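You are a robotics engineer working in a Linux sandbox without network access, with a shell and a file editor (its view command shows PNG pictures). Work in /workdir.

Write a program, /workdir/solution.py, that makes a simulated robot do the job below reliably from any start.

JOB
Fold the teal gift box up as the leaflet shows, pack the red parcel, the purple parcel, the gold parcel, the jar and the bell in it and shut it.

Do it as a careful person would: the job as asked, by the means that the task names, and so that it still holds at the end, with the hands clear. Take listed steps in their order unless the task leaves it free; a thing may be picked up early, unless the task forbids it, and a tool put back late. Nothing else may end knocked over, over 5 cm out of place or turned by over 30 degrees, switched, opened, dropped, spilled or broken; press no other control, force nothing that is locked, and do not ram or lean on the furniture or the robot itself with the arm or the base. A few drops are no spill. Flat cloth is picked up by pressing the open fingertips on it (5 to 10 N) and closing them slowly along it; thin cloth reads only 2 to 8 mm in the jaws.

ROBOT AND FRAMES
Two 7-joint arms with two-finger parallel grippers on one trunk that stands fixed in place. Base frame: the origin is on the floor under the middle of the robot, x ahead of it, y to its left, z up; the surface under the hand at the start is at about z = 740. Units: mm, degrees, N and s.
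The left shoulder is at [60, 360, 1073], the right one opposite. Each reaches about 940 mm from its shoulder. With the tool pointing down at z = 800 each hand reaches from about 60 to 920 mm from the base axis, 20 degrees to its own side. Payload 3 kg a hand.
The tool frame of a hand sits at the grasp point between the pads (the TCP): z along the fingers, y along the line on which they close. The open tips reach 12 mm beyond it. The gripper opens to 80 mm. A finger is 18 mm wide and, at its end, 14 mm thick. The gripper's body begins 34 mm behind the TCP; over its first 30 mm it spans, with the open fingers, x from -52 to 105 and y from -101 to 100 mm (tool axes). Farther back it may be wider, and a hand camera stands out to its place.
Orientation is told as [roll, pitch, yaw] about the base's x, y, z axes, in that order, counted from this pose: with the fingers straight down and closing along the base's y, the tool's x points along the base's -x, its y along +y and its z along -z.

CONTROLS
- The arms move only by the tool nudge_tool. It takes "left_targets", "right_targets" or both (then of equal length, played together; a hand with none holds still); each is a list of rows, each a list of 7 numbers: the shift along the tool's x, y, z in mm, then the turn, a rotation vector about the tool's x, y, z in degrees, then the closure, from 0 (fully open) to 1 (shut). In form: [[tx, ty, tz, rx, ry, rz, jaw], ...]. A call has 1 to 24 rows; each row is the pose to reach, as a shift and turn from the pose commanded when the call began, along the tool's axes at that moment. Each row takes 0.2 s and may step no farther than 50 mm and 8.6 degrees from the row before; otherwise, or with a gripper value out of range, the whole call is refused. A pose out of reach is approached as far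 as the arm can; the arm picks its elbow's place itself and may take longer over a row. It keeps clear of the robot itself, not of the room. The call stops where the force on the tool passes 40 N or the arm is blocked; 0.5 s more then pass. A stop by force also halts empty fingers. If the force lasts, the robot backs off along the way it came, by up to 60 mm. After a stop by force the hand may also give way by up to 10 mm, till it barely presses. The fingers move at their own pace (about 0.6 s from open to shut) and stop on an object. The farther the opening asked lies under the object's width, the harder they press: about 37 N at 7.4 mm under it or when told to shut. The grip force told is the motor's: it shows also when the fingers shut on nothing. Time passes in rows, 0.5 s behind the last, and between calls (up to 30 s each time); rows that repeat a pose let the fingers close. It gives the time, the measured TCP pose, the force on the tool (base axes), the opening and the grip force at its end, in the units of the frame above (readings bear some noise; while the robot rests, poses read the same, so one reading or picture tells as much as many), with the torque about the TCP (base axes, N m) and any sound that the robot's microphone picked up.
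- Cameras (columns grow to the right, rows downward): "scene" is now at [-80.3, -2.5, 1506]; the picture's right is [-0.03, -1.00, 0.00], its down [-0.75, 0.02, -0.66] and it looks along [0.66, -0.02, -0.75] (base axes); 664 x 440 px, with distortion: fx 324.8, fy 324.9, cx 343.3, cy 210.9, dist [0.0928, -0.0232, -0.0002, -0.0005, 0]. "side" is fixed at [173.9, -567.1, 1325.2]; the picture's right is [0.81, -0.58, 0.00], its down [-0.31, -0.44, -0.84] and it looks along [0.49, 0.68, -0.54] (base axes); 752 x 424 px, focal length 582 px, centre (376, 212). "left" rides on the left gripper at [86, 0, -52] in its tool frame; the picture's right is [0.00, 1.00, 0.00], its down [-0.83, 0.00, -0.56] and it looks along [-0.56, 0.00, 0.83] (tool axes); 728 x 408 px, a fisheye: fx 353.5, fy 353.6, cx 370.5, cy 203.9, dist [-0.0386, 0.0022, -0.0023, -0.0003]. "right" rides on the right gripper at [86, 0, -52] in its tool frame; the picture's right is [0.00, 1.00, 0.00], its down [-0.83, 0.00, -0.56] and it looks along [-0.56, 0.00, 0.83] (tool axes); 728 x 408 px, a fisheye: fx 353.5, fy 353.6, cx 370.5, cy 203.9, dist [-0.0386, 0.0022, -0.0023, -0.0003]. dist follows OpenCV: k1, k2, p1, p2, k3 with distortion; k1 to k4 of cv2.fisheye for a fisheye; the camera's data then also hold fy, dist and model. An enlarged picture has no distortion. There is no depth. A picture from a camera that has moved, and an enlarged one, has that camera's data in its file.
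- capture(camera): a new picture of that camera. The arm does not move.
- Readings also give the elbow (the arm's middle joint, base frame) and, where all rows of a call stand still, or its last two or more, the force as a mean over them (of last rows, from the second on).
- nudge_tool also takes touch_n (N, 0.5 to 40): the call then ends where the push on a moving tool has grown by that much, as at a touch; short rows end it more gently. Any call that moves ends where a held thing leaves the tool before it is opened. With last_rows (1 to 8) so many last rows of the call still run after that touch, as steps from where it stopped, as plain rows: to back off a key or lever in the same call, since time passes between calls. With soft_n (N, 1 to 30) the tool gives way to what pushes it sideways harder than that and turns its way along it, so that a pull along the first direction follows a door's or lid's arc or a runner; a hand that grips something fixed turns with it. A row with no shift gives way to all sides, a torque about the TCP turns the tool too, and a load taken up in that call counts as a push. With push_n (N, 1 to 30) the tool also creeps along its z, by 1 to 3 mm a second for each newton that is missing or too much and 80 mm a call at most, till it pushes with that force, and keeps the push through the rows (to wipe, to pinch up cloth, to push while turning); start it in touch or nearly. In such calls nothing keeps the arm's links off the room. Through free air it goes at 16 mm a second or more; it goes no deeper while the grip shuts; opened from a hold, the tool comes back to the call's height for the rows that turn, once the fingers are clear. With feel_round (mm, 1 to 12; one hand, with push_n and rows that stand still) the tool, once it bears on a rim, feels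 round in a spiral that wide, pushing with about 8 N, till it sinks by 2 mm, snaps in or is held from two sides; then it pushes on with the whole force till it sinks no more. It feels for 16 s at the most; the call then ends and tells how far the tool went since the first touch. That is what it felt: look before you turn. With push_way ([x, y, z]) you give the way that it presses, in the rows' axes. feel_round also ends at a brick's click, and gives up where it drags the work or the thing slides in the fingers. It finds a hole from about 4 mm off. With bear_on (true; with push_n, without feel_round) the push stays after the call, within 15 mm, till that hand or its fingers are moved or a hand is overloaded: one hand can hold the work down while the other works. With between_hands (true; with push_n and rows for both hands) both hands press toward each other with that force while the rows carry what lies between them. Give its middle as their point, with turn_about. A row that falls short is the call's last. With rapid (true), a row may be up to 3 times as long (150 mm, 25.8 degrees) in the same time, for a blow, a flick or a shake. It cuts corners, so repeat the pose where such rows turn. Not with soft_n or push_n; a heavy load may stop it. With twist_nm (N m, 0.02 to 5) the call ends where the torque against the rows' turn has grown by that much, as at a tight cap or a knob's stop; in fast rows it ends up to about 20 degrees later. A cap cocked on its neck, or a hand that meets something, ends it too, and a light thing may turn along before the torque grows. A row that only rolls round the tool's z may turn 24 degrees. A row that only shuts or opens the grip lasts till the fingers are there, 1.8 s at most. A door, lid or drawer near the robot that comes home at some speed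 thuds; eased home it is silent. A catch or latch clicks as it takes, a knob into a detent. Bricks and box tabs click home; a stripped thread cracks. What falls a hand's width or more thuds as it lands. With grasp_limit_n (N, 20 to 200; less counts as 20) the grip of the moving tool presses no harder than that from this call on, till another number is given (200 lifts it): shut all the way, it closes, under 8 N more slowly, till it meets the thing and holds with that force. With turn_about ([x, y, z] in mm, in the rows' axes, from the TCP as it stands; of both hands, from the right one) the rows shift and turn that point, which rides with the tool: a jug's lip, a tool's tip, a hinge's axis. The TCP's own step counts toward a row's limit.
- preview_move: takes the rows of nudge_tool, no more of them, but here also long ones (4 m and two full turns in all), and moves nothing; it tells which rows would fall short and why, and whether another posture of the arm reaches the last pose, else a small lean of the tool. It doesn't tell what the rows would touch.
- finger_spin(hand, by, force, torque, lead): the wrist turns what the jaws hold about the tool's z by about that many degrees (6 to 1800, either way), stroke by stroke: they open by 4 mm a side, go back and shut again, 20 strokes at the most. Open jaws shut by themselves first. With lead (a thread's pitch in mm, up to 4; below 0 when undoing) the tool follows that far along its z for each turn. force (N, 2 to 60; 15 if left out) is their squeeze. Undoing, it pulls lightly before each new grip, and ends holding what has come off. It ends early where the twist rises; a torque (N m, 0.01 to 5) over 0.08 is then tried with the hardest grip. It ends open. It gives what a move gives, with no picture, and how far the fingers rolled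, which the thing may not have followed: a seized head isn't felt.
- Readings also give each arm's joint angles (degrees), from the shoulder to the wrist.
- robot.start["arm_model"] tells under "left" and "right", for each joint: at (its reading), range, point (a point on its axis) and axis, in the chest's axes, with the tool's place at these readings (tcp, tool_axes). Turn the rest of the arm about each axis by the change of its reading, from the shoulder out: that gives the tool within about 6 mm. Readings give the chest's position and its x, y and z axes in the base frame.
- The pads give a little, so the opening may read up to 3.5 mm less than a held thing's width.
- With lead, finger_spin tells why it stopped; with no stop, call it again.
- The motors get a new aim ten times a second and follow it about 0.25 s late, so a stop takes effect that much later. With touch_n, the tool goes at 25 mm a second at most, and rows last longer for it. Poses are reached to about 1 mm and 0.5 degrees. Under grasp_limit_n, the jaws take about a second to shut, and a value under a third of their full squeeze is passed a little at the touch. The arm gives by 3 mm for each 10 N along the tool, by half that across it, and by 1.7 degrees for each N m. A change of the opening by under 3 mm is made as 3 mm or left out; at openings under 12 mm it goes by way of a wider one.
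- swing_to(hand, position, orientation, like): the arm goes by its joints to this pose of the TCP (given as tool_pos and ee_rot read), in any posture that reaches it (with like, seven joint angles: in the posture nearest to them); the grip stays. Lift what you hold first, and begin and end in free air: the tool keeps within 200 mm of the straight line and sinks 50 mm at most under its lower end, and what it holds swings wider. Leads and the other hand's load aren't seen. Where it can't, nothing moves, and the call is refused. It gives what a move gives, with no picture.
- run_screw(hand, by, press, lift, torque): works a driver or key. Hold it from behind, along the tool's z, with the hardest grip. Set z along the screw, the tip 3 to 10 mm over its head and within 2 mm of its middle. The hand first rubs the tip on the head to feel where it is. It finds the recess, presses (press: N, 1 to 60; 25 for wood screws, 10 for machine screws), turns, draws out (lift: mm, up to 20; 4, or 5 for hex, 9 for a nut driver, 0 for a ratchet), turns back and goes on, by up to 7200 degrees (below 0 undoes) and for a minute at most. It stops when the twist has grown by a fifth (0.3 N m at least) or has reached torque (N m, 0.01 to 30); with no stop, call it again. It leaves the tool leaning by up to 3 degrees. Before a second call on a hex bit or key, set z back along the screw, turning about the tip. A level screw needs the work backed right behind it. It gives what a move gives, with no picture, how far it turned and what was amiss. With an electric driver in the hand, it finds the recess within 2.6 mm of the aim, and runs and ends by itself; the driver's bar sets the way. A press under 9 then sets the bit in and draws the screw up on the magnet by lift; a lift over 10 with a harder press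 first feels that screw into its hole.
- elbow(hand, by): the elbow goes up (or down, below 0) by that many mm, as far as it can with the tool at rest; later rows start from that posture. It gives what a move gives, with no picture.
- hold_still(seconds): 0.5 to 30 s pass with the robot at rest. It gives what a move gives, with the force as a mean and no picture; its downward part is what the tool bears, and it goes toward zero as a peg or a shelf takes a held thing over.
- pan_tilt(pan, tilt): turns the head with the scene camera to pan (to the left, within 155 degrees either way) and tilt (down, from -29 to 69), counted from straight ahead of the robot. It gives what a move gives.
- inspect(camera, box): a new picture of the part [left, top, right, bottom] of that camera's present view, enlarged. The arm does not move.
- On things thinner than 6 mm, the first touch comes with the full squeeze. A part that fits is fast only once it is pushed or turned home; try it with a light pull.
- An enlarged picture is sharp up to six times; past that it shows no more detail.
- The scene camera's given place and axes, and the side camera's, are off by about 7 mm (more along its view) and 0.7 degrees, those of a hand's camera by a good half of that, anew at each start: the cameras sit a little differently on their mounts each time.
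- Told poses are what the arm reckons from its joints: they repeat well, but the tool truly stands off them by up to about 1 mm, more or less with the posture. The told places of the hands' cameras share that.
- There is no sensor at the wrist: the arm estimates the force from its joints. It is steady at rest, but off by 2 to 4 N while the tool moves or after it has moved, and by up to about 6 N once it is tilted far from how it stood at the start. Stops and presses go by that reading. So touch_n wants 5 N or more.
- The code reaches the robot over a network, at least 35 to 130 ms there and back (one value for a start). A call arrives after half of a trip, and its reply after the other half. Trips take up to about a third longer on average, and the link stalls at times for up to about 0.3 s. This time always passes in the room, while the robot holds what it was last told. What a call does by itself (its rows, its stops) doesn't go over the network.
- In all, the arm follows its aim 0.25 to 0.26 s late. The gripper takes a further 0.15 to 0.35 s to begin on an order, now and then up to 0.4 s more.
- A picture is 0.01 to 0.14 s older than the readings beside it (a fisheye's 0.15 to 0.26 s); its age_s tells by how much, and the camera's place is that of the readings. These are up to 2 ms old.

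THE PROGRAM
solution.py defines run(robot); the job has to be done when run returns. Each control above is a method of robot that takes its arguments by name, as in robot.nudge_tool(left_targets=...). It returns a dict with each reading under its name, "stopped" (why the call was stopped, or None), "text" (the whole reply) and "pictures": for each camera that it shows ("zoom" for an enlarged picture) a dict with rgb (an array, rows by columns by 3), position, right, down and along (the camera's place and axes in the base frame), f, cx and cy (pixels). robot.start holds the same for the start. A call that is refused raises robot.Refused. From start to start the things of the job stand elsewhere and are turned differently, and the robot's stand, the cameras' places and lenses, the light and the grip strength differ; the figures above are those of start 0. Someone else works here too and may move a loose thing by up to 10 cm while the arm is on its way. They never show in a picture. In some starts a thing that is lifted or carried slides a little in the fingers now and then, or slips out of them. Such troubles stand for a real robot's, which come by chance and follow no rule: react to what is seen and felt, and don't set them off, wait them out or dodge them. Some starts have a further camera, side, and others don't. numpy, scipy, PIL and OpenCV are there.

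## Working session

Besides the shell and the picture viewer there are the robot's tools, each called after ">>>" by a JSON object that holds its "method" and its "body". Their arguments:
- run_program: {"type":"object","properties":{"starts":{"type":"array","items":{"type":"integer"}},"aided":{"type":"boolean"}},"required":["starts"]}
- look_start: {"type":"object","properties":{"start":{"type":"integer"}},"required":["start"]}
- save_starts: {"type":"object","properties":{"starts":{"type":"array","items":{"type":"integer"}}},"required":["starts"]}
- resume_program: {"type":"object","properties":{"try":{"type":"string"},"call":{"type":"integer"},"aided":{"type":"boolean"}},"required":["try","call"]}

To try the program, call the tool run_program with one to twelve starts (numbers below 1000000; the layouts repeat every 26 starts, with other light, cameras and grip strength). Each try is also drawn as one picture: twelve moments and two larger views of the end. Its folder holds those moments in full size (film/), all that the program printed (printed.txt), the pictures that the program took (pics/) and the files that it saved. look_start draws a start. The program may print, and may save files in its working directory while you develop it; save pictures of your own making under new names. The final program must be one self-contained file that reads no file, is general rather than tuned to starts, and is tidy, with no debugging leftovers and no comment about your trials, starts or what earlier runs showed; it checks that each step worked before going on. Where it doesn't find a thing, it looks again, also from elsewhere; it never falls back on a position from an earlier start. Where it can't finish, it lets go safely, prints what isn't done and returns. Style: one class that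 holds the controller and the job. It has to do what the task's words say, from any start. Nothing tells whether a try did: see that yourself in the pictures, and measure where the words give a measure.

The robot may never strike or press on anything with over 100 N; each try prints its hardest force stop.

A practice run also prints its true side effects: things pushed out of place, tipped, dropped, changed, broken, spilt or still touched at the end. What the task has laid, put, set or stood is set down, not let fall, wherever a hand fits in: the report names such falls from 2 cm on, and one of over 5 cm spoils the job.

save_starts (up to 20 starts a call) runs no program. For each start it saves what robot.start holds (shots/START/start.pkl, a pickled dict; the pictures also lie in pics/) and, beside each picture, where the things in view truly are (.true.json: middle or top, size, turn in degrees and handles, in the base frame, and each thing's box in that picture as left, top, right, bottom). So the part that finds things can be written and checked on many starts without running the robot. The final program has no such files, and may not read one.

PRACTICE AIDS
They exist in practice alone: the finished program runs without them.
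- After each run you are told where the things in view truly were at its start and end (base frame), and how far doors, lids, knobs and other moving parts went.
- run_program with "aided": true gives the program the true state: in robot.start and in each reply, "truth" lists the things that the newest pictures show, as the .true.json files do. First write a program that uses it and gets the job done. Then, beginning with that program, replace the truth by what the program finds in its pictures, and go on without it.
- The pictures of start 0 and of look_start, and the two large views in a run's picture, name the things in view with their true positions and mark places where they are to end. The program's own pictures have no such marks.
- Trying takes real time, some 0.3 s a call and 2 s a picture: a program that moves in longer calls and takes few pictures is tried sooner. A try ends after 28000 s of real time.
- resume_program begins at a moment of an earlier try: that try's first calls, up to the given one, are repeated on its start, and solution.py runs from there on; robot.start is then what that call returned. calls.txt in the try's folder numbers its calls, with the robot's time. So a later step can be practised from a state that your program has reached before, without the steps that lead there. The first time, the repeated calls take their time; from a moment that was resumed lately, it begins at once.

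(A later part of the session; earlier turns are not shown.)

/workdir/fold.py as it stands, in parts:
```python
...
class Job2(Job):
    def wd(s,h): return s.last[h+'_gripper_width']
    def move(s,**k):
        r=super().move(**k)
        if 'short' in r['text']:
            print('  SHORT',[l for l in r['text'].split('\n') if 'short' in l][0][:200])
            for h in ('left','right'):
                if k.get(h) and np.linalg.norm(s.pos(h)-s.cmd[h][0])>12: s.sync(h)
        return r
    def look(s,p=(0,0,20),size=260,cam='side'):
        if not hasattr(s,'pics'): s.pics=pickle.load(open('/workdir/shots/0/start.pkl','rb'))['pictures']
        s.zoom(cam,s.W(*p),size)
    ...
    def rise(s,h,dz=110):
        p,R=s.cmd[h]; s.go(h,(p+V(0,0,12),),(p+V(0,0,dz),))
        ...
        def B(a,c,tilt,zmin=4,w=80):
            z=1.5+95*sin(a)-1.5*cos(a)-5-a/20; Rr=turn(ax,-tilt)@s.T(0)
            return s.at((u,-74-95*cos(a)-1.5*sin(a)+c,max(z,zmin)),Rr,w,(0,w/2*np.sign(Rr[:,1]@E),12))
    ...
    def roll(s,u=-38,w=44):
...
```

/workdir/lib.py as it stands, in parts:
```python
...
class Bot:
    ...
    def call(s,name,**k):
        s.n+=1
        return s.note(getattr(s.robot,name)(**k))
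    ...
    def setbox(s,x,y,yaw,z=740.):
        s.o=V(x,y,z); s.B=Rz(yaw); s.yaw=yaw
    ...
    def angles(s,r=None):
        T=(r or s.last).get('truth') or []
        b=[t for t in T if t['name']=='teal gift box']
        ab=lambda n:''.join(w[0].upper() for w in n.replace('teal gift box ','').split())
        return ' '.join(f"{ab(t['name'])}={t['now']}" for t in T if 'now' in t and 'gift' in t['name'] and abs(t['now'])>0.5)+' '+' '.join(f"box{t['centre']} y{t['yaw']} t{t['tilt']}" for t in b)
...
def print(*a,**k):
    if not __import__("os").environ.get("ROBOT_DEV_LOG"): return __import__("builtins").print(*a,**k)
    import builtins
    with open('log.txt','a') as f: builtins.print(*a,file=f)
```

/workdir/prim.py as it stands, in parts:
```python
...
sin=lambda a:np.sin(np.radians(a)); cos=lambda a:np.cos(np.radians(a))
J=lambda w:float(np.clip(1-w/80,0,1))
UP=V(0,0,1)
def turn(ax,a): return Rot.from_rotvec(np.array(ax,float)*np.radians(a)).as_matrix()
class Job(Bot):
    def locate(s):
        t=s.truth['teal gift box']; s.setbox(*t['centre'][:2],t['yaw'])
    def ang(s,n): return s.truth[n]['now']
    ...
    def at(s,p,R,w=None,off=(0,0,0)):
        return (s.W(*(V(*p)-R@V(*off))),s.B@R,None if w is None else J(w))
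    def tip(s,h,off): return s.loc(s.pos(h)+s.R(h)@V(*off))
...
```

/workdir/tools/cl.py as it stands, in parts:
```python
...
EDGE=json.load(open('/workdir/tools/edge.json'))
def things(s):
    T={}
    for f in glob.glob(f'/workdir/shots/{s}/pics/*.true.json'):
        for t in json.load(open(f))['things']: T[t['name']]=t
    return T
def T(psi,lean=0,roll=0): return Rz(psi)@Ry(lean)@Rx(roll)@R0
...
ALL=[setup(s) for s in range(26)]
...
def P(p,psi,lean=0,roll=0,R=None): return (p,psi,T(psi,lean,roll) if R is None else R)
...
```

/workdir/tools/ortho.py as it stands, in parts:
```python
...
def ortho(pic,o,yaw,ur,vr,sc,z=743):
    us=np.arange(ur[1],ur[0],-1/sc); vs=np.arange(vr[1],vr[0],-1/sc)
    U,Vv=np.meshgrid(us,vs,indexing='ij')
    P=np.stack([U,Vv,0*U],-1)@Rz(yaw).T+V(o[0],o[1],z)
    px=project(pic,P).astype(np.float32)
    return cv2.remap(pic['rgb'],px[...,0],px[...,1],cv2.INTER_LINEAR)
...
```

View /workdir/view/leaf1.png

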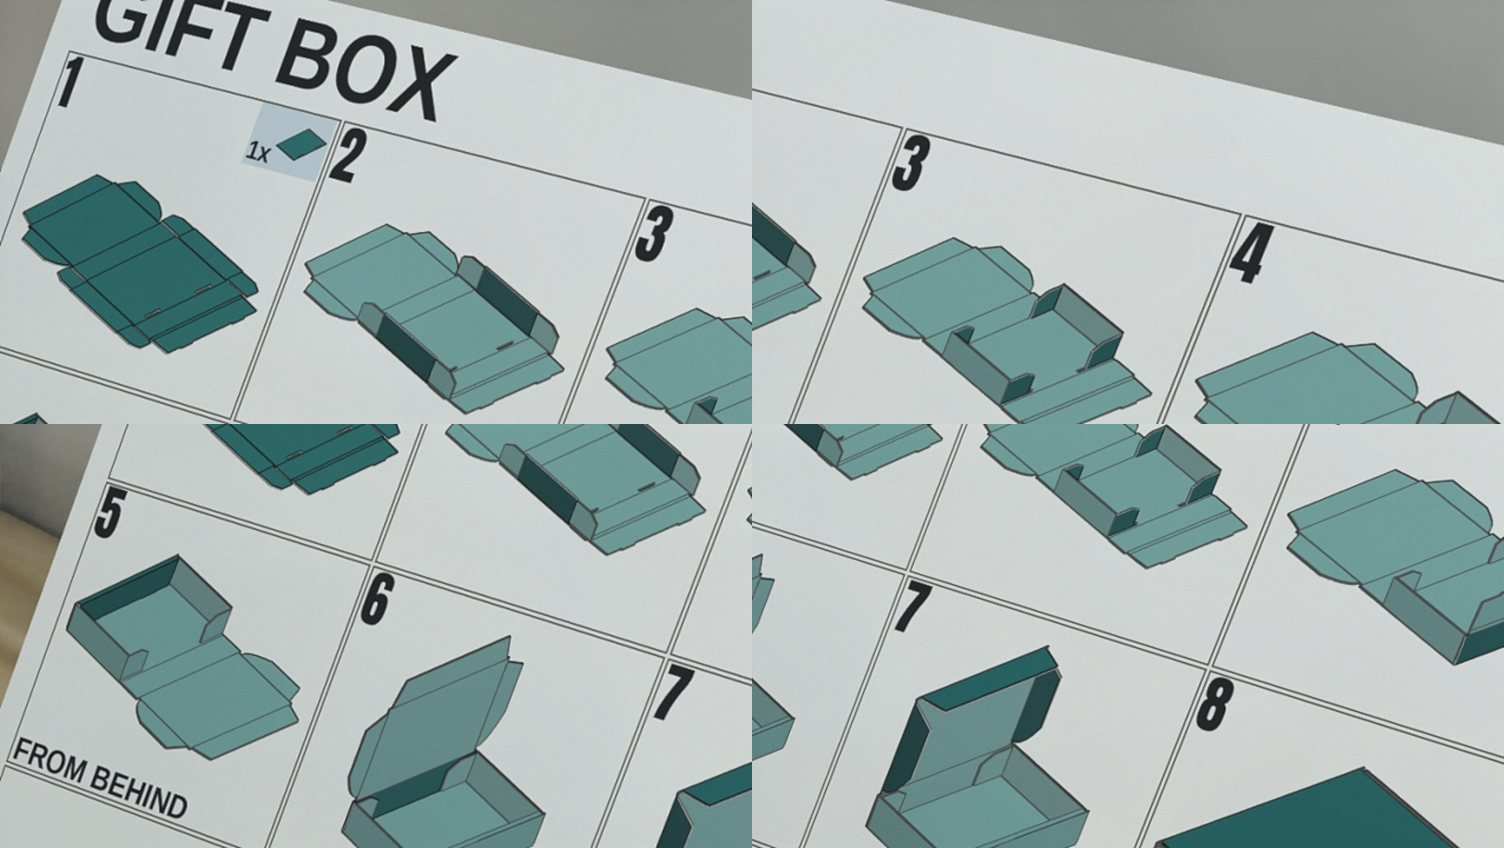

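View /workdir/view/all.png

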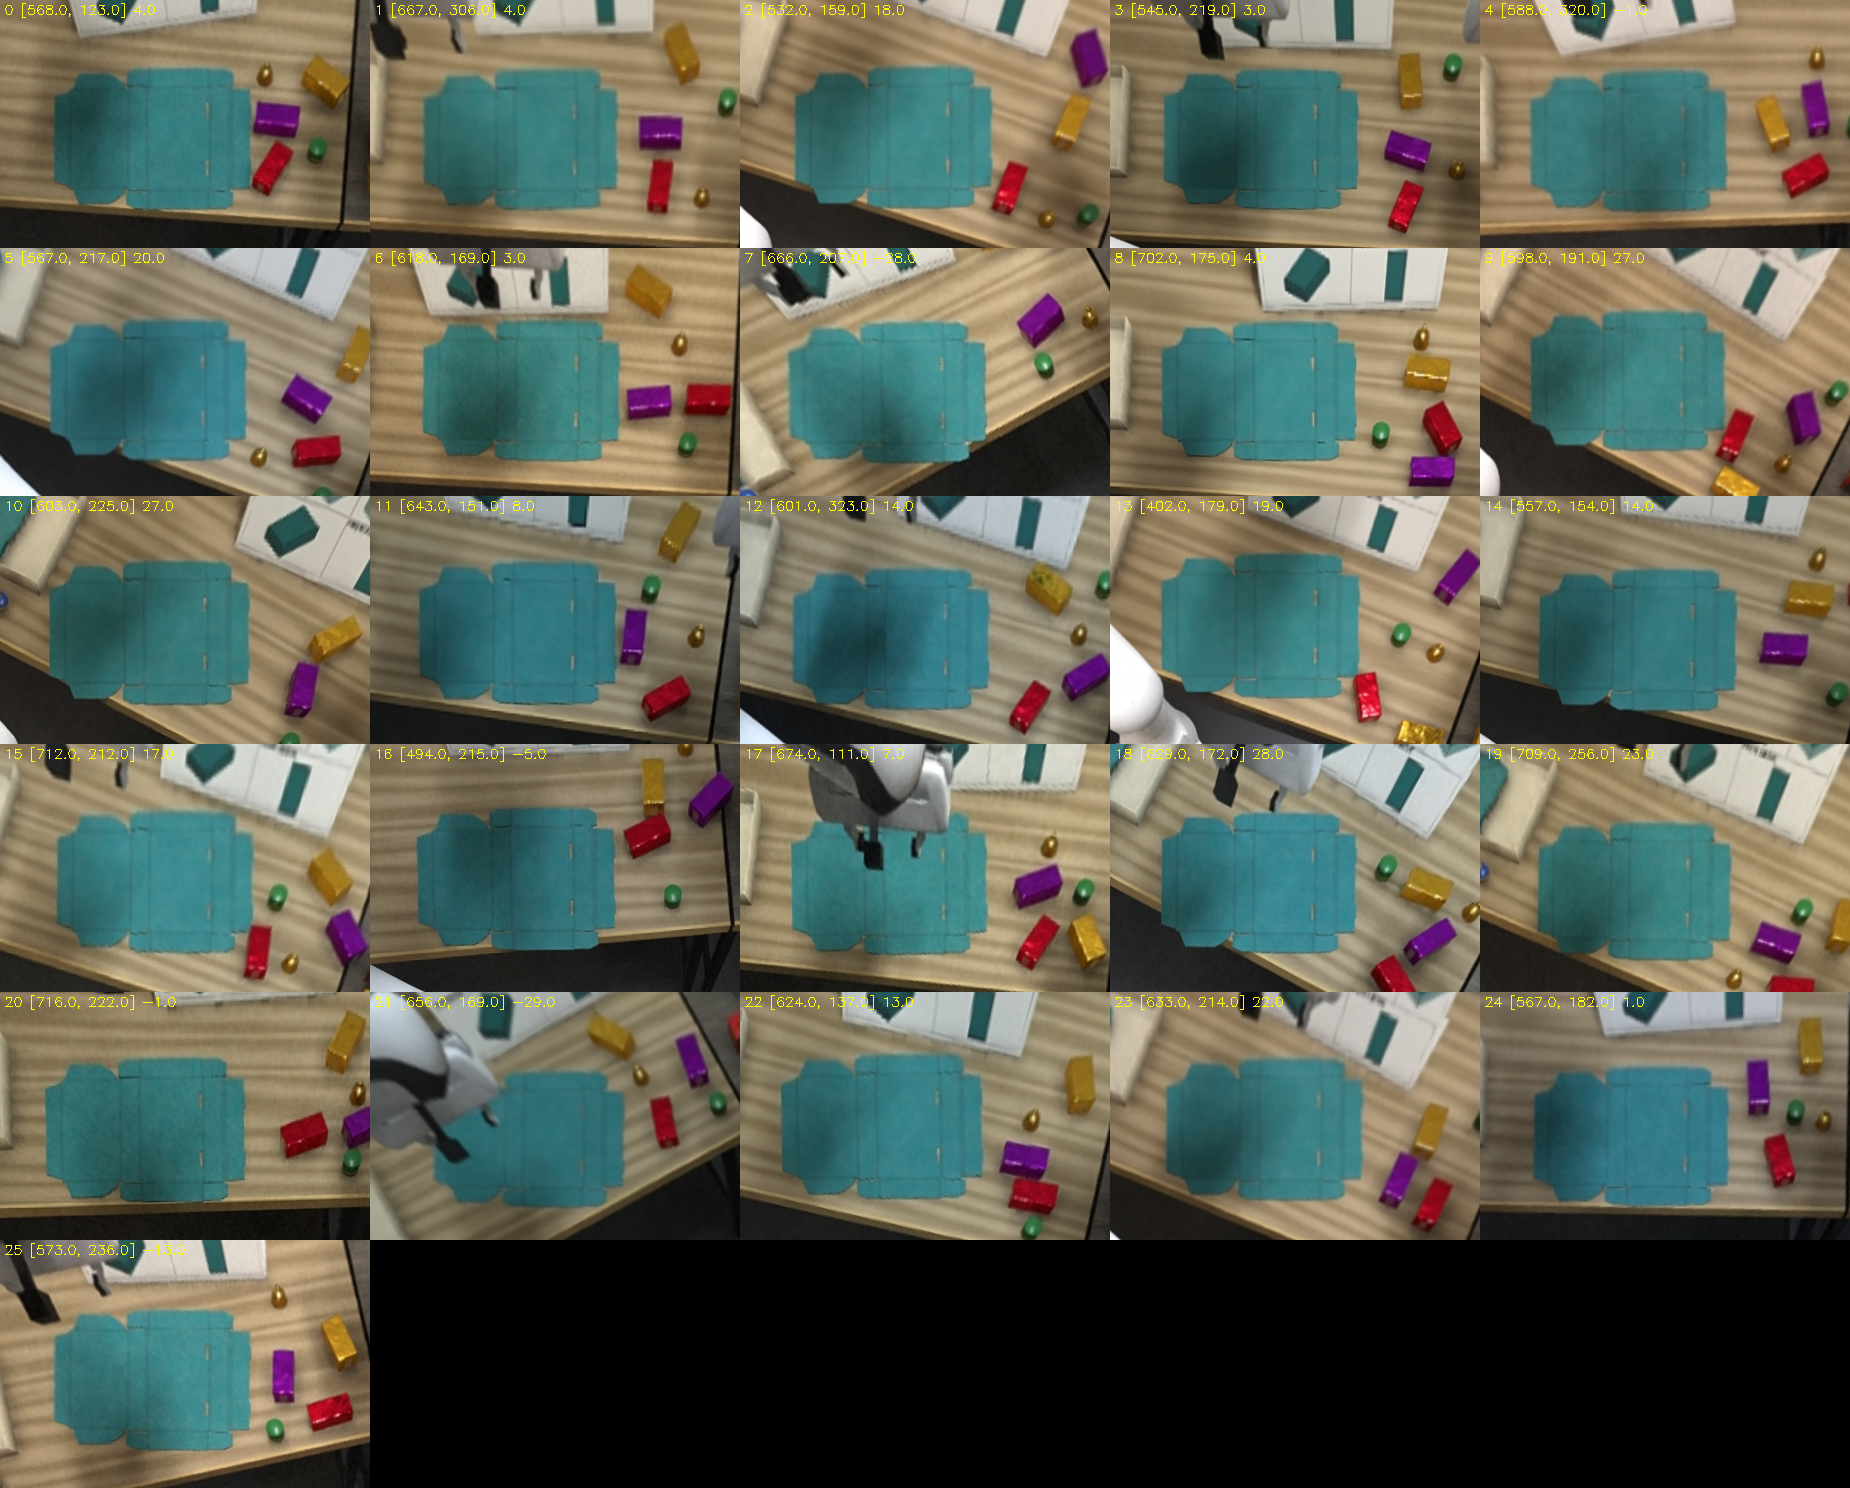

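```bash
cd /workdir && cat arm.py tools/cl.py tools/ortho.py; cat tools/edge.json; echo; ls shots/0/pics; python3 -c "
import json
for t in json.load(open('shots/7/pics/000_scene.true.json')) if isinstance(json.load(open('shots/7/pics/000_scene.true.json')),list) else json.load(open('shots/7/pics/000_scene.true.json'))['things']:
    if 'now' not in t: print({k:v for k,v in t.items() if k!='box'})
"
```

```text
from lib import *
class Arm:
    def __init__(s,m,chest):
        s.at=np.radians(m['at']); s.rng=np.radians(m['range']); s.pt=np.array(m['point'])+chest; s.ax=np.array(m['axis']); s.ax/=np.linalg.norm(s.ax,axis=1)[:,None]
        s.tcp=np.array(m['tcp'])+chest; s.R=Rot.from_matrix(np.array(m['tool_axes']).T).as_matrix()
        s.K=[np.array([[0,-a[2],a[1]],[a[2],0,-a[0]],[-a[1],a[0],0]]) for a in s.ax]
    def fk(s,q):
        R=np.eye(3); t=np.zeros(3); P=[]; A=[]
        for i in range(7):
            P.append(R@s.pt[i]+t); A.append(R@s.ax[i]); d=q[i]-s.at[i]; K=s.K[i]
            Ri=np.eye(3)+np.sin(d)*K+(1-np.cos(d))*K@K
            t=t+R@(s.pt[i]-Ri@s.pt[i]); R=R@Ri
        return R@s.tcp+t,R@s.R,np.array(P),np.array(A)
    def ik(s,q,p,R,pull=0.0,home=None):
        q=q.copy()
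        for it in range(200):
            t,Rt,P,A=s.fk(q)
            e=np.r_[(p-t)/1000,Rot.from_matrix(R@Rt.T).as_rotvec()*0.3]
            n=np.linalg.norm(e)
            if n<3e-4: break
            J=np.vstack([np.cross(A,t-P).T/1000,A.T*0.3]); e*=min(1,0.04/n)
            Ji=J.T@np.linalg.inv(J@J.T+1e-4*np.eye(6))
            dq=Ji@e
            if pull: dq+=(np.eye(7)-Ji@J)@(home-q)*pull*min(1,n/0.04)
            q=np.clip(q+dq,s.rng[:,0],s.rng[:,1])
        return q,n*1000
    def rods(s,q,inward):
        t,R,P,A=s.fk(q); W=P[4]; f=A[4]*np.sign(A[4]@(W-P[3])); sd=A[5]*inward; z=R[:,2]; x=R[:,0]; y=R[:,1]
        return [(P[0],P[2],65),(P[3]-55*A[3],P[3]+55*A[3],60),(W-350*f,W-190*f,58),(W-180*f+55*sd,W+95*sd,38),(W-5*sd,W+80*sd,52),(W,t-207*z,52),
                (t-250*z,t-150*z,47),(t-128*z-55*y,t-128*z+55*y,42),(t-62*z-78*y,t-62*z+78*y,30),(t-92*z-75*y,t-92*z+75*y,33),
                (t-60*z+90*x,t-100*z+30*x,22),(t-60*z-36*x,t-60*z-36*x,25),(t-10*z-48*y,t-10*z+48*y,20)]
def balls(rods):
    C=[];r=[]
    for a,b,q in rods:
        n=int(np.linalg.norm(b-a)/25)+2; C.append(np.linspace(a,b,n)); r+=[q]*n
    return np.vstack(C),np.array(r)
def gap(A,B):
    return (np.linalg.norm(A[0][:,None]-B[0][None],axis=2)-A[1][:,None]-B[1][None]).min()
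import sys; sys.path.insert(0,'/workdir')
from arm import *
from prim import turn,sin,cos,UP
import glob
EDGE=json.load(open('/workdir/tools/edge.json'))
def things(s):
    T={}
    for f in glob.glob(f'/workdir/shots/{s}/pics/*.true.json'):
        for t in json.load(open(f))['things']: T[t['name']]=t
    return T
def T(psi,lean=0,roll=0): return Rz(psi)@Ry(lean)@Rx(roll)@R0
def setup(s):
    st=pickle.load(open(f'/workdir/shots/{s}/start.pkl','rb')); t=things(s)['teal gift box']; c=np.array(t['centre']); y=t['yaw']
    room=c[0]-EDGE[str(s)]-121.5*cos(y)-74*abs(sin(y))
    need=np.hypot(*(c+Rz(y)@V(145,0,0)-V(60,360,0))[:2])-770
    d=float(np.clip(room-25,max(need,0),80)) if c[0]>450 else 0
    c=c+Rz(y)@V(-d,15,0)
    b=Bot.__new__(Bot); b.setbox(*c[:2],y); b.s=s; b.orig=(c[0],c[1],y)
    return b,{h:Arm(st['arm_model'][h],np.array(st['chest position'])) for h in ('left','right')}
ALL=[setup(s) for s in range(26)]
SUB=(0,1,4,7,9,12,13,16,18,19,20,21)
def reach(a,q,p,R):
    t,Rt,_,_=a.fk(q); y0=rpy_of(Rt)[2]; return a.ik(q,p,R)
def solve(a,b,ws,swivel=0):
    q=a.at.copy(); out=[]; err=0
    q[0]+=np.radians(swivel)
    p,psi,R=ws[0]
    for f in (0.33,0.66): q=a.ik(q,b.W(*p),Rz((b.yaw+psi)*f)@R0)[0]
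    for p,psi,R in ws:
        q,e=a.ik(q,b.W(*p),b.B@R); err=max(err,e); out.append(q)
    return out,err
def P(p,psi,lean=0,roll=0,R=None): return (p,psi,T(psi,lean,roll) if R is None else R)
def test(name,L,Rr,sub=SUB,pair=False,box=None):
    out=[]
    for i in sub:
        b,arms=ALL[i]; b.setbox(*b.orig)
        if box: b.setbox(*box(b))
        BB={}; fl=''
        for h,ws in (('left',L),('right',Rr)):
            qs,e=solve(arms[h],b,ws); BB[h]=[balls(arms[h].rods(q,1 if h=='right' else -1)) for q in qs]
            if e>1: fl+=h[0]
        g=min(gap(x,y) for x,y in zip(BB['left'],BB['right'])) if pair else min(gap(x,y) for x in BB['left'] for y in BB['right'])
        out.append(f"{g:4.0f}{fl:2s}")
    print(f'{name:28s}',*out)
def head(sub=SUB): print(' '*28,*[f'{i:4d}  ' for i in sub])
import sys; sys.path.insert(0,'/workdir')
from lib import *
import glob
def ortho(pic,o,yaw,ur,vr,sc,z=743):
    us=np.arange(ur[1],ur[0],-1/sc); vs=np.arange(vr[1],vr[0],-1/sc)
    U,Vv=np.meshgrid(us,vs,indexing='ij')
    P=np.stack([U,Vv,0*U],-1)@Rz(yaw).T+V(o[0],o[1],z)
    px=project(pic,P).astype(np.float32)
    return cv2.remap(pic['rgb'],px[...,0],px[...,1],cv2.INTER_LINEAR)
def grid(im,ur,vr,sc,st=20):
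    im=im.copy()
    for u in range(int(np.ceil(ur[0]/st))*st,ur[1],st):
        y=int((ur[1]-u)*sc); cv2.line(im,(0,y),(12,y),(255,255,0),1); cv2.putText(im,str(u),(14,y+4),0,.4,(255,255,0),1)
    for v in range(int(np.ceil(vr[0]/st))*st,vr[1],st):
        x=int((vr[1]-v)*sc); cv2.line(im,(x,0),(x,12),(255,255,0),1); cv2.putText(im,str(v),(x-10,24),0,.4,(255,255,0),1)
    return im
{"0": 396.0, "1": 449.0, "2": 351.0, "3": 297.0, "4": 378.0, "5": 389.0, "6": 387.0, "7": 491.0, "8": 440.0, "9": 408.0, "10": 394.0, "11": 448.0, "12": 387.0, "13": 211.0, "14": 387.0, "15": 449.0, "16": 356.0, "17": 446.0, "18": 445.0, "19": 486.0, "20": 548.0, "21": 428.0, "22": 398.0, "23": 400.0, "24": 385.0, "25": 341.0}
000_left.json
000_left.png
000_left.true.json
000_right.json
000_right.png
000_right.true.json
000_scene.json
000_scene.png
000_scene.true.json
000_side.json
000_side.png
000_side.true.json
{'name': 'teal gift box', 'centre': [666.0, 207.0, 741.0], 'size': [243.0, 148.0, 3.0], 'yaw': -28.0, 'tilt': 0, 'foot_top_z': [740.0, 743.0]}
{'name': 'red parcel', 'centre': [825.0, -292.0, 757.0], 'size': [101.0, 50.0, 34.0], 'yaw': -111.0, 'tilt': 0, 'foot_top_z': [740.0, 774.0]}
{'name': 'teal gift box inside', 'top': [667.0, 208.0, 743.0], 'size': [216.0, 111.0], 'yaw': -28.0}
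{'name': 'purple parcel', 'centre': [653.0, -138.0, 757.0], 'size': [101.0, 50.0, 34.0], 'yaw': -75.0, 'tilt': 0, 'foot_top_z': [740.0, 774.0]}
{'name': 'gold parcel', 'centre': [894.0, -152.0, 757.0], 'size': [101.0, 50.0, 34.0], 'yaw': -103.0, 'tilt': 0, 'foot_top_z': [740.0, 774.0]}
{'name': 'jar', 'centre': [559.0, -95.0, 756.0], 'size': [41.0, 41.0, 33.0], 'yaw': 145.0, 'tilt': 0, 'foot_top_z': [740.0, 773.0]}
{'name': 'bell', 'centre': [614.0, -244.0, 757.0], 'size': [40.0, 40.0, 34.0], 'yaw': -4.0, 'tilt': 0, 'foot_top_z': [740.0, 774.0]}
{'name': 'yellow seat', 'centre': [603.0, -395.0, 751.0], 'size': [70.0, 34.0, 22.0], 'yaw': 3.0, 'tilt': 0, 'foot_top_z': [740.0, 762.0]}
{'name': 'red saddle', 'centre': [698.0, -395.0, 760.0], 'size': [54.0, 39.0, 40.0], 'yaw': -5.0, 'tilt': 0, 'foot_top_z': [740.0, 780.0]}
{'name': 'red wheel with axle', 'centre': [618.0, -520.0, 768.0], 'size': [47.0, 47.0, 89.0], 'yaw': -69.0, 'tilt': 90, 'foot_top_z': [744.0, 791.0]}
```

```bash
cd /workdir && cat > /tmp/t1.py <<'E'
exec(open('/workdir/tools/cl.py').read())
for s in range(26):
    Tt=things(s); b=Tt['teal gift box']
    names=[n for n in Tt if 'now' not in Tt[n] and not any(k in n for k in('parcel','jar','bell','gift box'))]
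    it=[Tt[n]['centre'] for n in ('red parcel','purple parcel','gold parcel','jar','bell')]
    print(s,b['centre'][:2],b['yaw'],'edge',EDGE[str(s)]+15,'itemYmax',max(p[1] for p in it),[(n,Tt[n].get('centre'),Tt[n].get('yaw')) for n in names if Tt[n].get('centre',[0,-999])[1]>-300])
E
python3 /tmp/t1.py
cat > /tmp/t2.py <<'E'
exec(open('/workdir/tools/cl.py').read())
exec(open('/workdir/tools/ortho.py').read())
ims=[]
for s in range(26):
    st=pickle.load(open(f'/workdir/shots/{s}/start.pkl','rb')); p=st['pictures']['scene']
    e=EDGE[str(s)]+15
    im=ortho(p,(e,0),0,(-100,600),(-400,800),0.3,740).copy()
    for x in (0,400,500): cv2.line(im,(0,int((600-x)*.3)),(360,int((600-x)*.3)),(255,255,0),1)
    for y in (0,200,400): cv2.line(im,(int((800-y)*.3),0),(int((800-y)*.3),8),(255,0,0),2)
    cv2.putText(im,f'{s} e{e:.0f}',(2,205),0,.5,(255,255,255),1); ims.append(im[:210,:360])
ims+=[ims[0]*0]*4
cv2.imwrite('/workdir/view/all2.png',np.vstack([np.hstack(ims[i:i+5]) for i in range(0,30,5)])[:,:,::-1])
E
python3 /tmp/t2.py
```

```text
0 [568.0, 123.0] 4.0 edge 411.0 itemYmax -69.0 []
1 [667.0, 306.0] 4.0 edge 464.0 itemYmax 33.0 [('red saddle', [648.0, -245.0, 760.0], -5.0), ('yellow seat', [553.0, -245.0, 751.0], 3.0)]
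2 [532.0, 159.0] 18.0 edge 366.0 itemYmax -79.0 [('wish box leaflet', [905.0, 138.0, 873.0], -93.0)]
3 [545.0, 219.0] 3.0 edge 312.0 itemYmax -67.0 []
4 [588.0, 320.0] -1.0 edge 393.0 itemYmax 37.0 [('red saddle', [598.0, -245.0, 760.0], -5.0), ('yellow seat', [503.0, -245.0, 751.0], 3.0)]
5 [567.0, 217.0] 20.0 edge 404.0 itemYmax -26.0 []
6 [618.0, 169.0] 3.0 edge 402.0 itemYmax -56.0 []
7 [666.0, 207.0] -28.0 edge 506.0 itemYmax -95.0 []
8 [702.0, 175.0] 4.0 edge 455.0 itemYmax -60.0 []
9 [598.0, 191.0] 27.0 edge 423.0 itemYmax -41.0 []
10 [603.0, 225.0] 27.0 edge 409.0 itemYmax -95.0 []
11 [643.0, 151.0] 8.0 edge 463.0 itemYmax -58.0 []
12 [601.0, 323.0] 14.0 edge 402.0 itemYmax 47.0 []
13 [402.0, 179.0] 19.0 edge 226.0 itemYmax -54.0 [('wish box leaflet', [716.0, 140.0, 873.0], -91.0)]
14 [557.0, 154.0] 14.0 edge 402.0 itemYmax -122.0 []
15 [712.0, 212.0] 17.0 edge 464.0 itemYmax -11.0 [('yellow seat', [553.0, -295.0, 751.0], 3.0), ('red saddle', [648.0, -295.0, 760.0], -5.0)]
16 [494.0, 215.0] -5.0 edge 371.0 itemYmax -41.0 [('wish box leaflet', [882.0, 186.0, 873.0], -94.0), ('red saddle', [548.0, -295.0, 760.0], -5.0)]
17 [674.0, 111.0] 7.0 edge 461.0 itemYmax -176.0 []
18 [629.0, 172.0] 28.0 edge 460.0 itemYmax -26.0 []
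19 [709.0, 256.0] 23.0 edge 501.0 itemYmax 6.0 []
20 [716.0, 222.0] -1.0 edge 563.0 itemYmax -84.0 []
21 [656.0, 169.0] -29.0 edge 443.0 itemYmax -71.0 []
22 [624.0, 137.0] 13.0 edge 413.0 itemYmax -138.0 []
23 [633.0, 214.0] 22.0 edge 415.0 itemYmax -67.0 []
24 [567.0, 182.0] 1.0 edge 400.0 itemYmax -56.0 []
25 [573.0, 236.0] -13.0 edge 356.0 itemYmax 36.0 [('red saddle', [548.0, -295.0, 760.0], -5.0), ('yellow seat', [453.0, -295.0, 751.0], 3.0)]
```

View /workdir/view/all2.png

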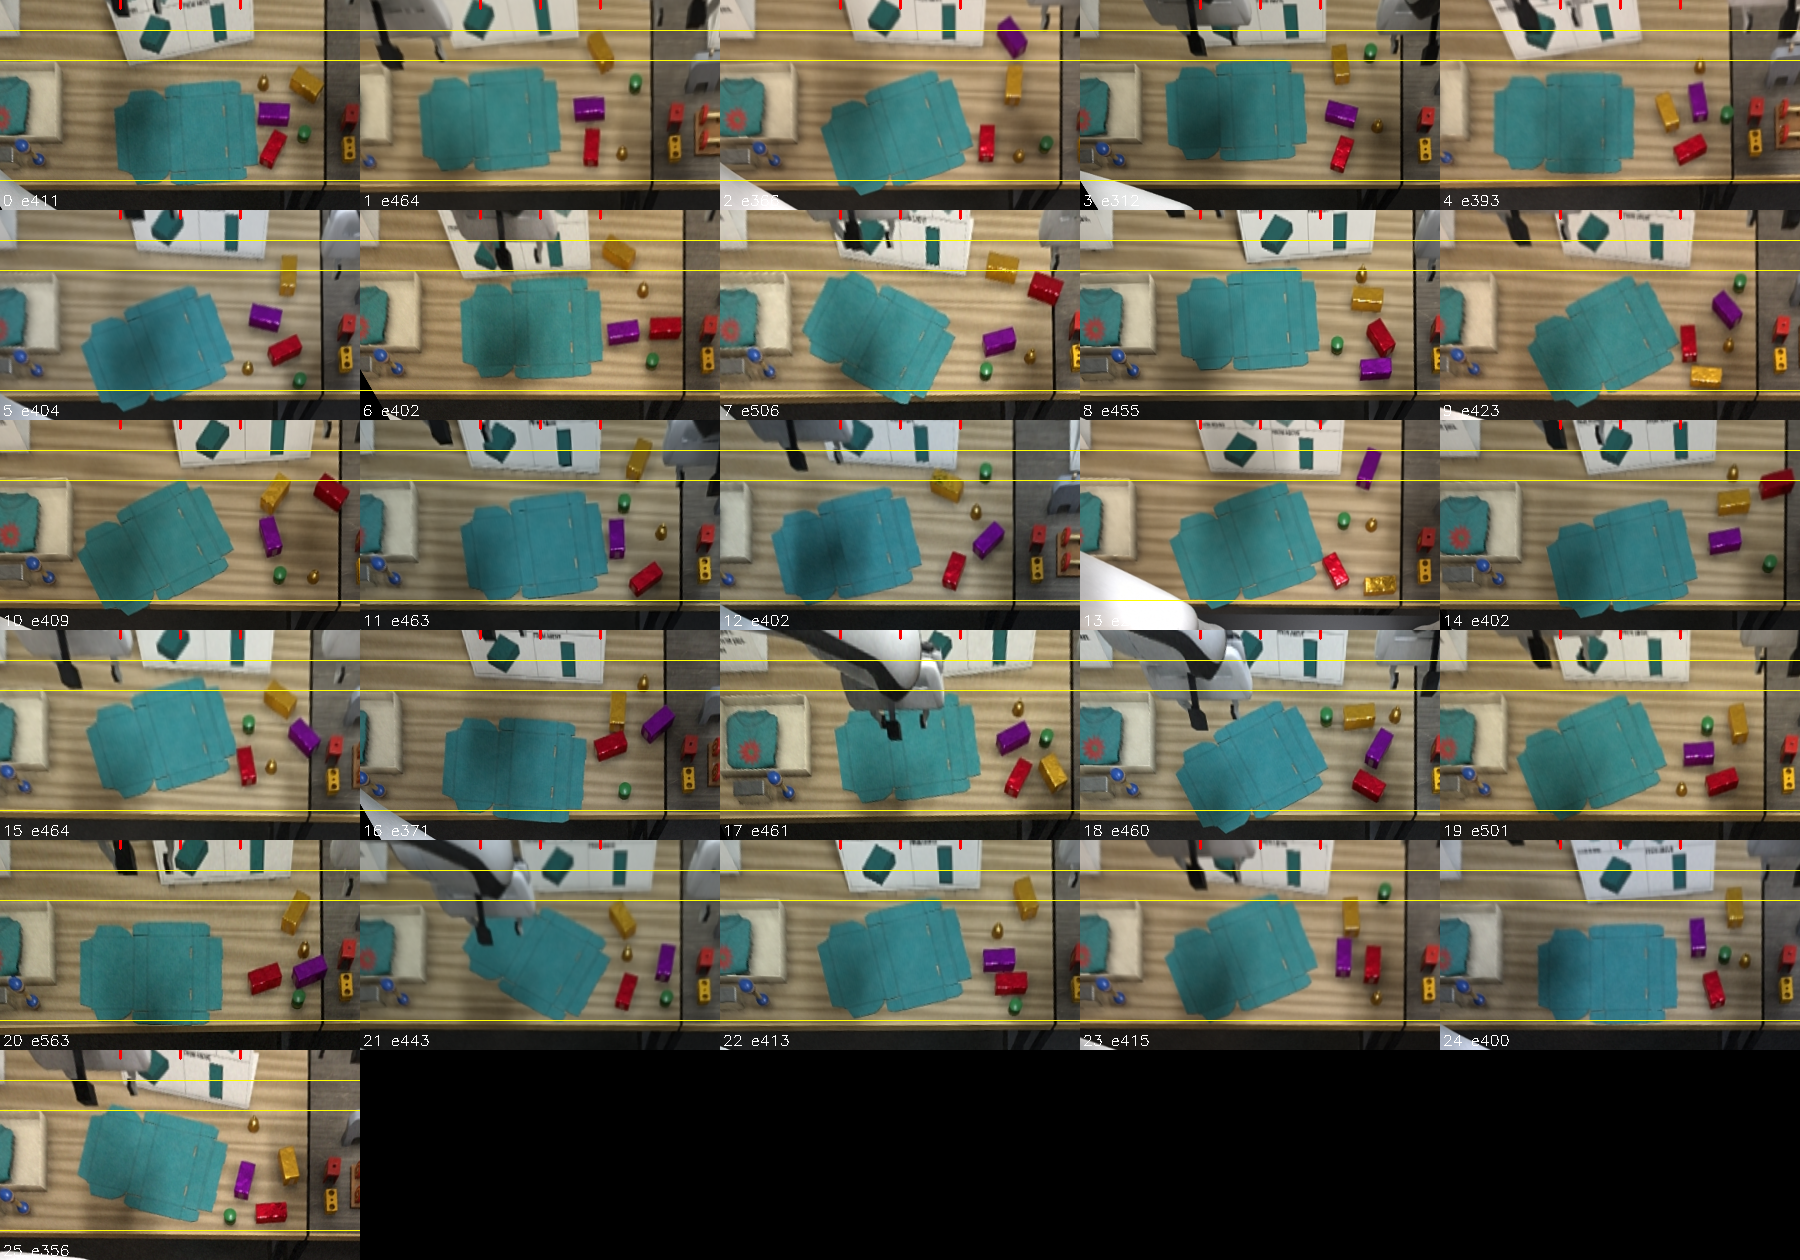

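```bash
cd /workdir
cat > tools/cl2.py <<'E'
exec(open('/workdir/tools/cl.py').read())
for b,arms in ALL:
    Tt=things(b.s); ym=max(Tt[n]['centre'][1] for n in ('red parcel','purple parcel','gold parcel','jar','bell'))
    b.orig=(EDGE[str(b.s)]+15+60,max(ym+255,130),-90); b.setbox(*b.orig)
SUB=(0,1,3,7,12,13,17,19,20,25)
def head(sub=SUB): print(' '*28,*[f'{i:4d}  ' for i in sub])
_t=test
def test(n,L,Rr,sub=SUB,**k): _t(n,L,Rr,sub,**k)
E
cat > /tmp/t3.py <<'E'
exec(open('/workdir/tools/cl2.py').read())
head()
park=[P((330,-60,200),180)]
test('rock R by left',[P((135,0,15),90),P((0,0,0),0,R=turn((0,1,0),-28)@T(90))[:0]+((128,0,30),90,turn((0,1,0),-28)@T(90))],park)
test('rock L by left',[P((-135,0,15),90),((-128,0,30),90,turn((0,1,0),28)@T(90))],park)
for ln in (0,-8):
  test(f'sym x {ln}',[P((-175,0,15),0,ln),P((-104,0,37),0,ln)],[P((175,0,15),180,ln),P((104,0,37),180,ln)],pair=True)
for hu,ln in ((-60,0),(-70,-8),(-80,-12)):
  for psi in (90,135,180):
    test(f'ears R psi{psi} h{hu},{ln}',[P((hu,0,15),0,ln)],[P((135,-110,25),psi),P((85,-85,25),psi),P((95,-35,25),psi),P((135,110,25),psi),P((85,85,25),psi),P((95,35,25),psi)])
for hu,hv,ln in ((70,40,-8),(60,40,-15),(80,30,-8)):
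  for au,al in ((-30,0),(-30,-10),(-50,-10)):
    test(f'roll h{hu},{hv},{ln} a{au},{al}',[P((au,-200,15),0,al),P((au,-110,95),0,al),P((au,-70,30),0,al)],[P((hu,hv,15),180,ln)])
E
python3 /tmp/t3.py
```

```text
                                0      1      3      7     12     13     17     19     20     25  
rock R by left                 94     76     94     89     75     93r    94     78     83     94  
rock L by left                226    173    188    226    130    150lr  232    205    227    121  
sym x 0                        86     69     86     86     64     86     86     78     79     60  
sym x -8                      103     98    103    103     91    103    103    103    103     89  
ears R psi90 h-60,0             0     -9      0      0     -9     -0l     0     -5      0     -5  
ears R psi135 h-60,0            8     -2      8      8     -3      7l     8      2      8      2  
ears R psi180 h-60,0           39     -2     41     26     -3     40l    38      4     17      5  
ears R psi90 h-70,-8           15      5     15     15      4     15     15      9     15     10  
ears R psi135 h-70,-8          24     12     24     24     11     24     24     20     24     21  
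ears R psi180 h-70,-8          55     12     58     45     11     58     57     20     36     21  
ears R psi90 h-80,-12          27     17     27     27     17     27     27     22     27     22  
ears R psi135 h-80,-12         37     27     37     37     26     37     37     34     37     35  
ears R psi180 h-80,-12         69     27     72     58     26     72     70     34     51     35  
roll h70,40,-8 a-30,0          25     25     21l    25      2l    -0l    25     25     25    -33l 
roll h70,40,-8 a-30,-10        35     35     -0l    35     35l    -2l    35     35     35     -8l 
roll h70,40,-8 a-50,-10        54     54    -15l    54     54l     9l    54     54     54     53l 
roll h60,40,-15 a-30,0         23     23     19l    23     12l    -0l    23     23     23    -18l 
roll h60,40,-15 a-30,-10       33     33     -3l    33     33l    -1l    33     33     33      3l 
roll h60,40,-15 a-50,-10       52     52     -8l    52     52l     6l    52     52     52     52l 
roll h80,30,-8 a-30,0          31     32     24l    32      6l    -9l    32     32     31    -20l 
roll h80,30,-8 a-30,-10        42     42      9l    42     42l    -2l    42     42     42     -9l 
roll h80,30,-8 a-50,-10        61     61     -5l    61     61l     9l    61     61     61     55l 
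```

```bash
cd /workdir && cat > /tmp/t4.py <<'E'
exec(open('/workdir/tools/cl2.py').read())
b,arms=ALL[13]; a=arms['left']
print(np.degrees(a.rng).T, np.degrees(a.at)); print(a.pt)
for yaw in (0,-90):
  print('yaw',yaw)
  for x in (440,400,360,320,280,240,200,160):
    o=[]
    for y in (400,360,320,280,240,200,160,120,80):
        q=a.at.copy()
        for f in (.5,1): q,e=a.ik(q,V(x,y,755)*f+(1-f)*a.tcp,Rz(yaw*f)@R0)
        lim=[i+1 for i in range(7) if min(q[i]-a.rng[i,0],a.rng[i,1]-q[i])<0.01]
        o.append(f'{e:4.0f}{"".join(map(str,lim)):3s}')
    print(x,*o)
print([ (s,ALL[s][0].orig[:2]) for s in range(26)])
E
python3 /tmp/t4.py
```

```text
[[-164.  -99. -164.    6. -164.  -33. -209.]
 [ 164.   99.  164.  174.  164.  179.  119.]] [ 19.4  -4.    5.2 131.4   0.4  52.5  24.3]
[[  60.2  360.2 1073. ]
 [  60.2  360.2 1073. ]
 [  39.6  367.4 1388.2]
 [ 114.4  333.1 1393.9]
 [ 437.4  186.1 1225.6]
 [ 437.4  186.1 1225.6]
 [ 517.6  149.8 1118.6]]
yaw 0
440    0       0       0       0       0       0       0       0       0   
400    0       0       0       0       0       0       0       0       0   
360    0       0       0       0       0       0       0       0       0   
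320   114     174     114      04      0       0       0       0       0   
280   764     904     854     654     334      04      0       0       0   
240  1744    1884    1734    1424     964     524      04      0       0   
200  553345  252357  36824   37624   1744     864     454      0       0   
160  1371345  392124   851345  11335   2044    1634     394     144      0   
yaw -90
440    0       0       0       0       0       0       0       0       0   
400    0       0       0       0       0       0       0       0       0   
360    0       0       0       0       0       0       0       0       0   
320   114     174     114      04      0       0       0       0       0   
280   534     794     834     644     324      0       0       0       0   
240  1754    1894    1724    1364     994     504      04      0       0   
200  2144    2514    1661345  37724   1744    1054     444      0       0   
160  27113457  2213457  4534    2334    37624   1624     744     134      0   
[(0, (471.0, 186.0)), (1, (524.0, 288.0)), (2, (426.0, 176.0)), (3, (372.0, 188.0)), (4, (453.0, 292.0)), (5, (464.0, 229.0)), (6, (462.0, 199.0)), (7, (566.0, 160.0)), (8, (515.0, 195.0)), (9, (483.0, 214.0)), (10, (469.0, 160.0)), (11, (523.0, 197.0)), (12, (462.0, 302.0)), (13, (286.0, 201.0)), (14, (462.0, 133.0)), (15, (524.0, 244.0)), (16, (431.0, 214.0)), (17, (521.0, 130)), (18, (520.0, 229.0)), (19, (561.0, 261.0)), (20, (623.0, 171.0)), (21, (503.0, 184.0)), (22, (473.0, 130)), (23, (475.0, 188.0)), (24, (460.0, 199.0)), (25, (416.0, 291.0))]
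```

```bash
cd /workdir && cat > can.py <<'E'
from fold import *
SH={'left':V(60,360,0),'right':V(60,-360,0)}
HAND={1:'right',-1:'left'}
up=lambda p,dz:(p[0]+UP*dz,*p[1:])
class Can(Job2):
    def park(s,h,z=200):
        sg=1 if h=='right' else -1
        return s.at((sg*300,20,z),s.T(90+sg*90),60)
    def drag(s,x,y,yaw,mid=None):
        h='left'; R=s.T(0); pose=lambda z:s.at((0,45,z),R,60,(0,0,12))
        s.go(h,pose(120),pose(30),pose(10),pose(5),pose(2),pose(-1),pose(-3)); s.show('press',[h])
        y0=s.yaw; p0=s.W(0,45,0); s.setbox(x,y,yaw); p1=s.W(0,45,0); way=[]
        pm=p1 if mid is None else V(*mid,740)
        way.append((pm+UP*9,Rz(y0)@R0)); way.append((pm+UP*9,Rz(yaw)@R0)); way.append((p1+UP*9,))
        s.go(h,*way,step=20,turn=6); s.show('turned',[h])
        s.go(h,pose(3),pose(10),pose(70)); s.show('up',[h])
    def rock(s,h,sg,D=9,P=24,top=28):
        H=V(sg*121.5,0,0); e=V(sg,0,0); ax=np.cross(UP,e); R1=s.T(90); sy=np.sign(R1[:,1]@e)
        def inner(z,w,phi,wc): return s.at(H-e*D+UP*z,turn(ax,-phi)@R1,wc,(0,-sy*(w/2+9),12))
        def show(t): print('  ',t,s.tip(h,(0,sy*s.wd(h)/2,12)),s.tip(h,(0,-sy*(s.wd(h)/2+9),12)),f"{np.degrees(np.arcsin(sy*s.R(h)[2,1])):.1f} F{s.B.T@s.F(h)} w{s.wd(h)} g{s.g(h)}",s.angles())
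        w=L+3+D-9
        s.go(h,*[inner(z,w,-2,w) for z in (70,30,12,7,5,3.5,2,0,-2)]); show('touch')
        zt=s.tip(h,(0,-sy*(w/2+9),12))[2]; k=np.clip(s.F(h)[2]/(zt+2),1.8,3); zi=zt-P/k
        wc=w-3.2
        s.go(h,inner(zi,w,-2,w),inner(zi,w,-2,wc),step=3); show(f'press k{k:.1f}')
        for i in range(4):
            if s.g(h)>11: break
            wc-=3.2; s.go(h,(None,None,J(wc))); show('sq')
        w=s.wd(h)+2
        s.go(h,*[inner(zi,w,phi,wc) for phi in (2,6,10,14,18)]); show('18')
        if s.g(h)<9: wc-=3.2; w-=1.5
        s.go(h,*[inner(zi,w,phi,wc) for phi in (18,20,23,26,top,top,top,top,top)]); show('rocked'); ok=s.g(h)>3
        s.go(h,inner(zi,w,20,wc),inner(zi,w,13,wc),inner(3,w,11,w+6),inner(6,w,11,w+6),inner(12,w,11,w+6),inner(70,w,3,w+6)); show('rel')
        return ok
    def sides(s,a0,top=141,w=60,lean=-4):
        def push(sg,a,out=0):
            a=max(a,a0[sg]); c=min(6,1.9/sin(min(a,90)))-out
            if a<90: r,z=L*cos(a)+1.5*sin(a),max(3.5,1.5+L*sin(a)-1.5*cos(a)-7-a/45)
            else: r,z=(L-9)*cos(a)+1.5*sin(a),1.5+(L-9)*sin(a)-1.5*cos(a)
            if a>90: z-=c*sin(a-90)/2; c*=cos(a-90)
            return s.at((sg*(121.5+r-c),0,z),s.T(90+90*sg,lean),w,(-8.5,0,12))
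        both=lambda f:s.move(left=f(-1),right=f(1)); m=min(a0.values())
        both(lambda sg:[up(push(sg,0,13),dz) for dz in (110,25,8,2,0)]); s.show('down')
        both(lambda sg:[push(sg,0,7),push(sg,0,3),*[push(sg,a) for a in (m,m+4,m+9,m+15,38,46)]]); s.show('45')
        both(lambda sg:[push(sg,a) for a in np.linspace(55,top,10)]); s.show('top')
        s.call('hold_still',seconds=4); s.show('held')
        both(lambda sg:[push(sg,120),push(sg,100),push(sg,80,3),push(sg,70,8),up(push(sg,70,8),70)]); s.show('rel')
    def hold(s,sg,u=55,v=0,lean=-10,w=50,depth=7):
        h=HAND[sg]; pose=lambda z:s.at((sg*u,v,z),s.T(90+90*sg,lean),w,(8,0,12))
        s.go(h,pose(100),pose(25),pose(9),pose(5),pose(3),pose(3-depth/2),pose(3-depth)); s.show('hold',[h])
    def ear(s,sg,sv,A=79,top=160,z=24,dwell=1.5):
        h=HAND[sg]; R=s.T(90); sy=np.sign(R[0,1]*sg)
        def P(a,w,out=0,A=A):
            n=V(sg*sin(A),0,-cos(A)); e=V(0,sv,0)*cos(a)-n*sin(a); m=n*cos(a)+V(0,sv,0)*sin(a)
            c=V(sg*(121.5+(z+8)*cos(A)),sv*71,0)+e*(43 if a<90 else 34 if a<120 else 34+(a-120)/8)+m*(1.5+out)
            c+=V(sg*10*(a<90),sv*9,0); c[2]=z
            return s.at(c,R,w,(0,-sy*w/2,12))
        g=38*np.tan(np.radians(180-top))+3.2
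        s.go(h,up(P(0,30,9),70),P(0,30,9),P(0,30),*[P(a,56) for a in (12,25,40,55,70,85,100,115)]); s.show('115',[h])
        s.go(h,P(125,42,A=83),P(135,42,A=85),P(145,28,A=87),P(top-5,28,A=90),P(top,g,A=90)); s.show(f'top g{s.g(h)}',[h])
        s.call('hold_still',seconds=dwell)
        s.go(h,P(145,40,A=86),P(130,56,A=82),P(115,56),P(100,56,2),P(91,56,8),up(P(91,56,8),60)); s.show('rel',[h])
E
cat > solution.py <<'E'
import sys,os; sys.path.insert(0,'/workdir'); os.environ['ROBOT_DEV_LOG']='1'
from can import *
def run(robot):
    s=Can(robot); s.locate()
    s.drag(480,190,-90,(516,205)); s.locate()
    s.move(right=[s.park('right')])
    s.rock('left',1); s.locate(); s.rock('left',-1); s.locate()
    s.sides({1:s.ang('right side'),-1:s.ang('left side')}); s.locate()
    s.hold(-1); s.locate()
    s.ear(1,1); s.locate(); s.ear(1,-1); s.locate(); s.look()
    s.rise('left',70)
    s.hold(1); s.locate()
    s.ear(-1,-1); s.locate(); s.ear(-1,1); s.locate(); s.look()
E
```

```text
(no output)
```

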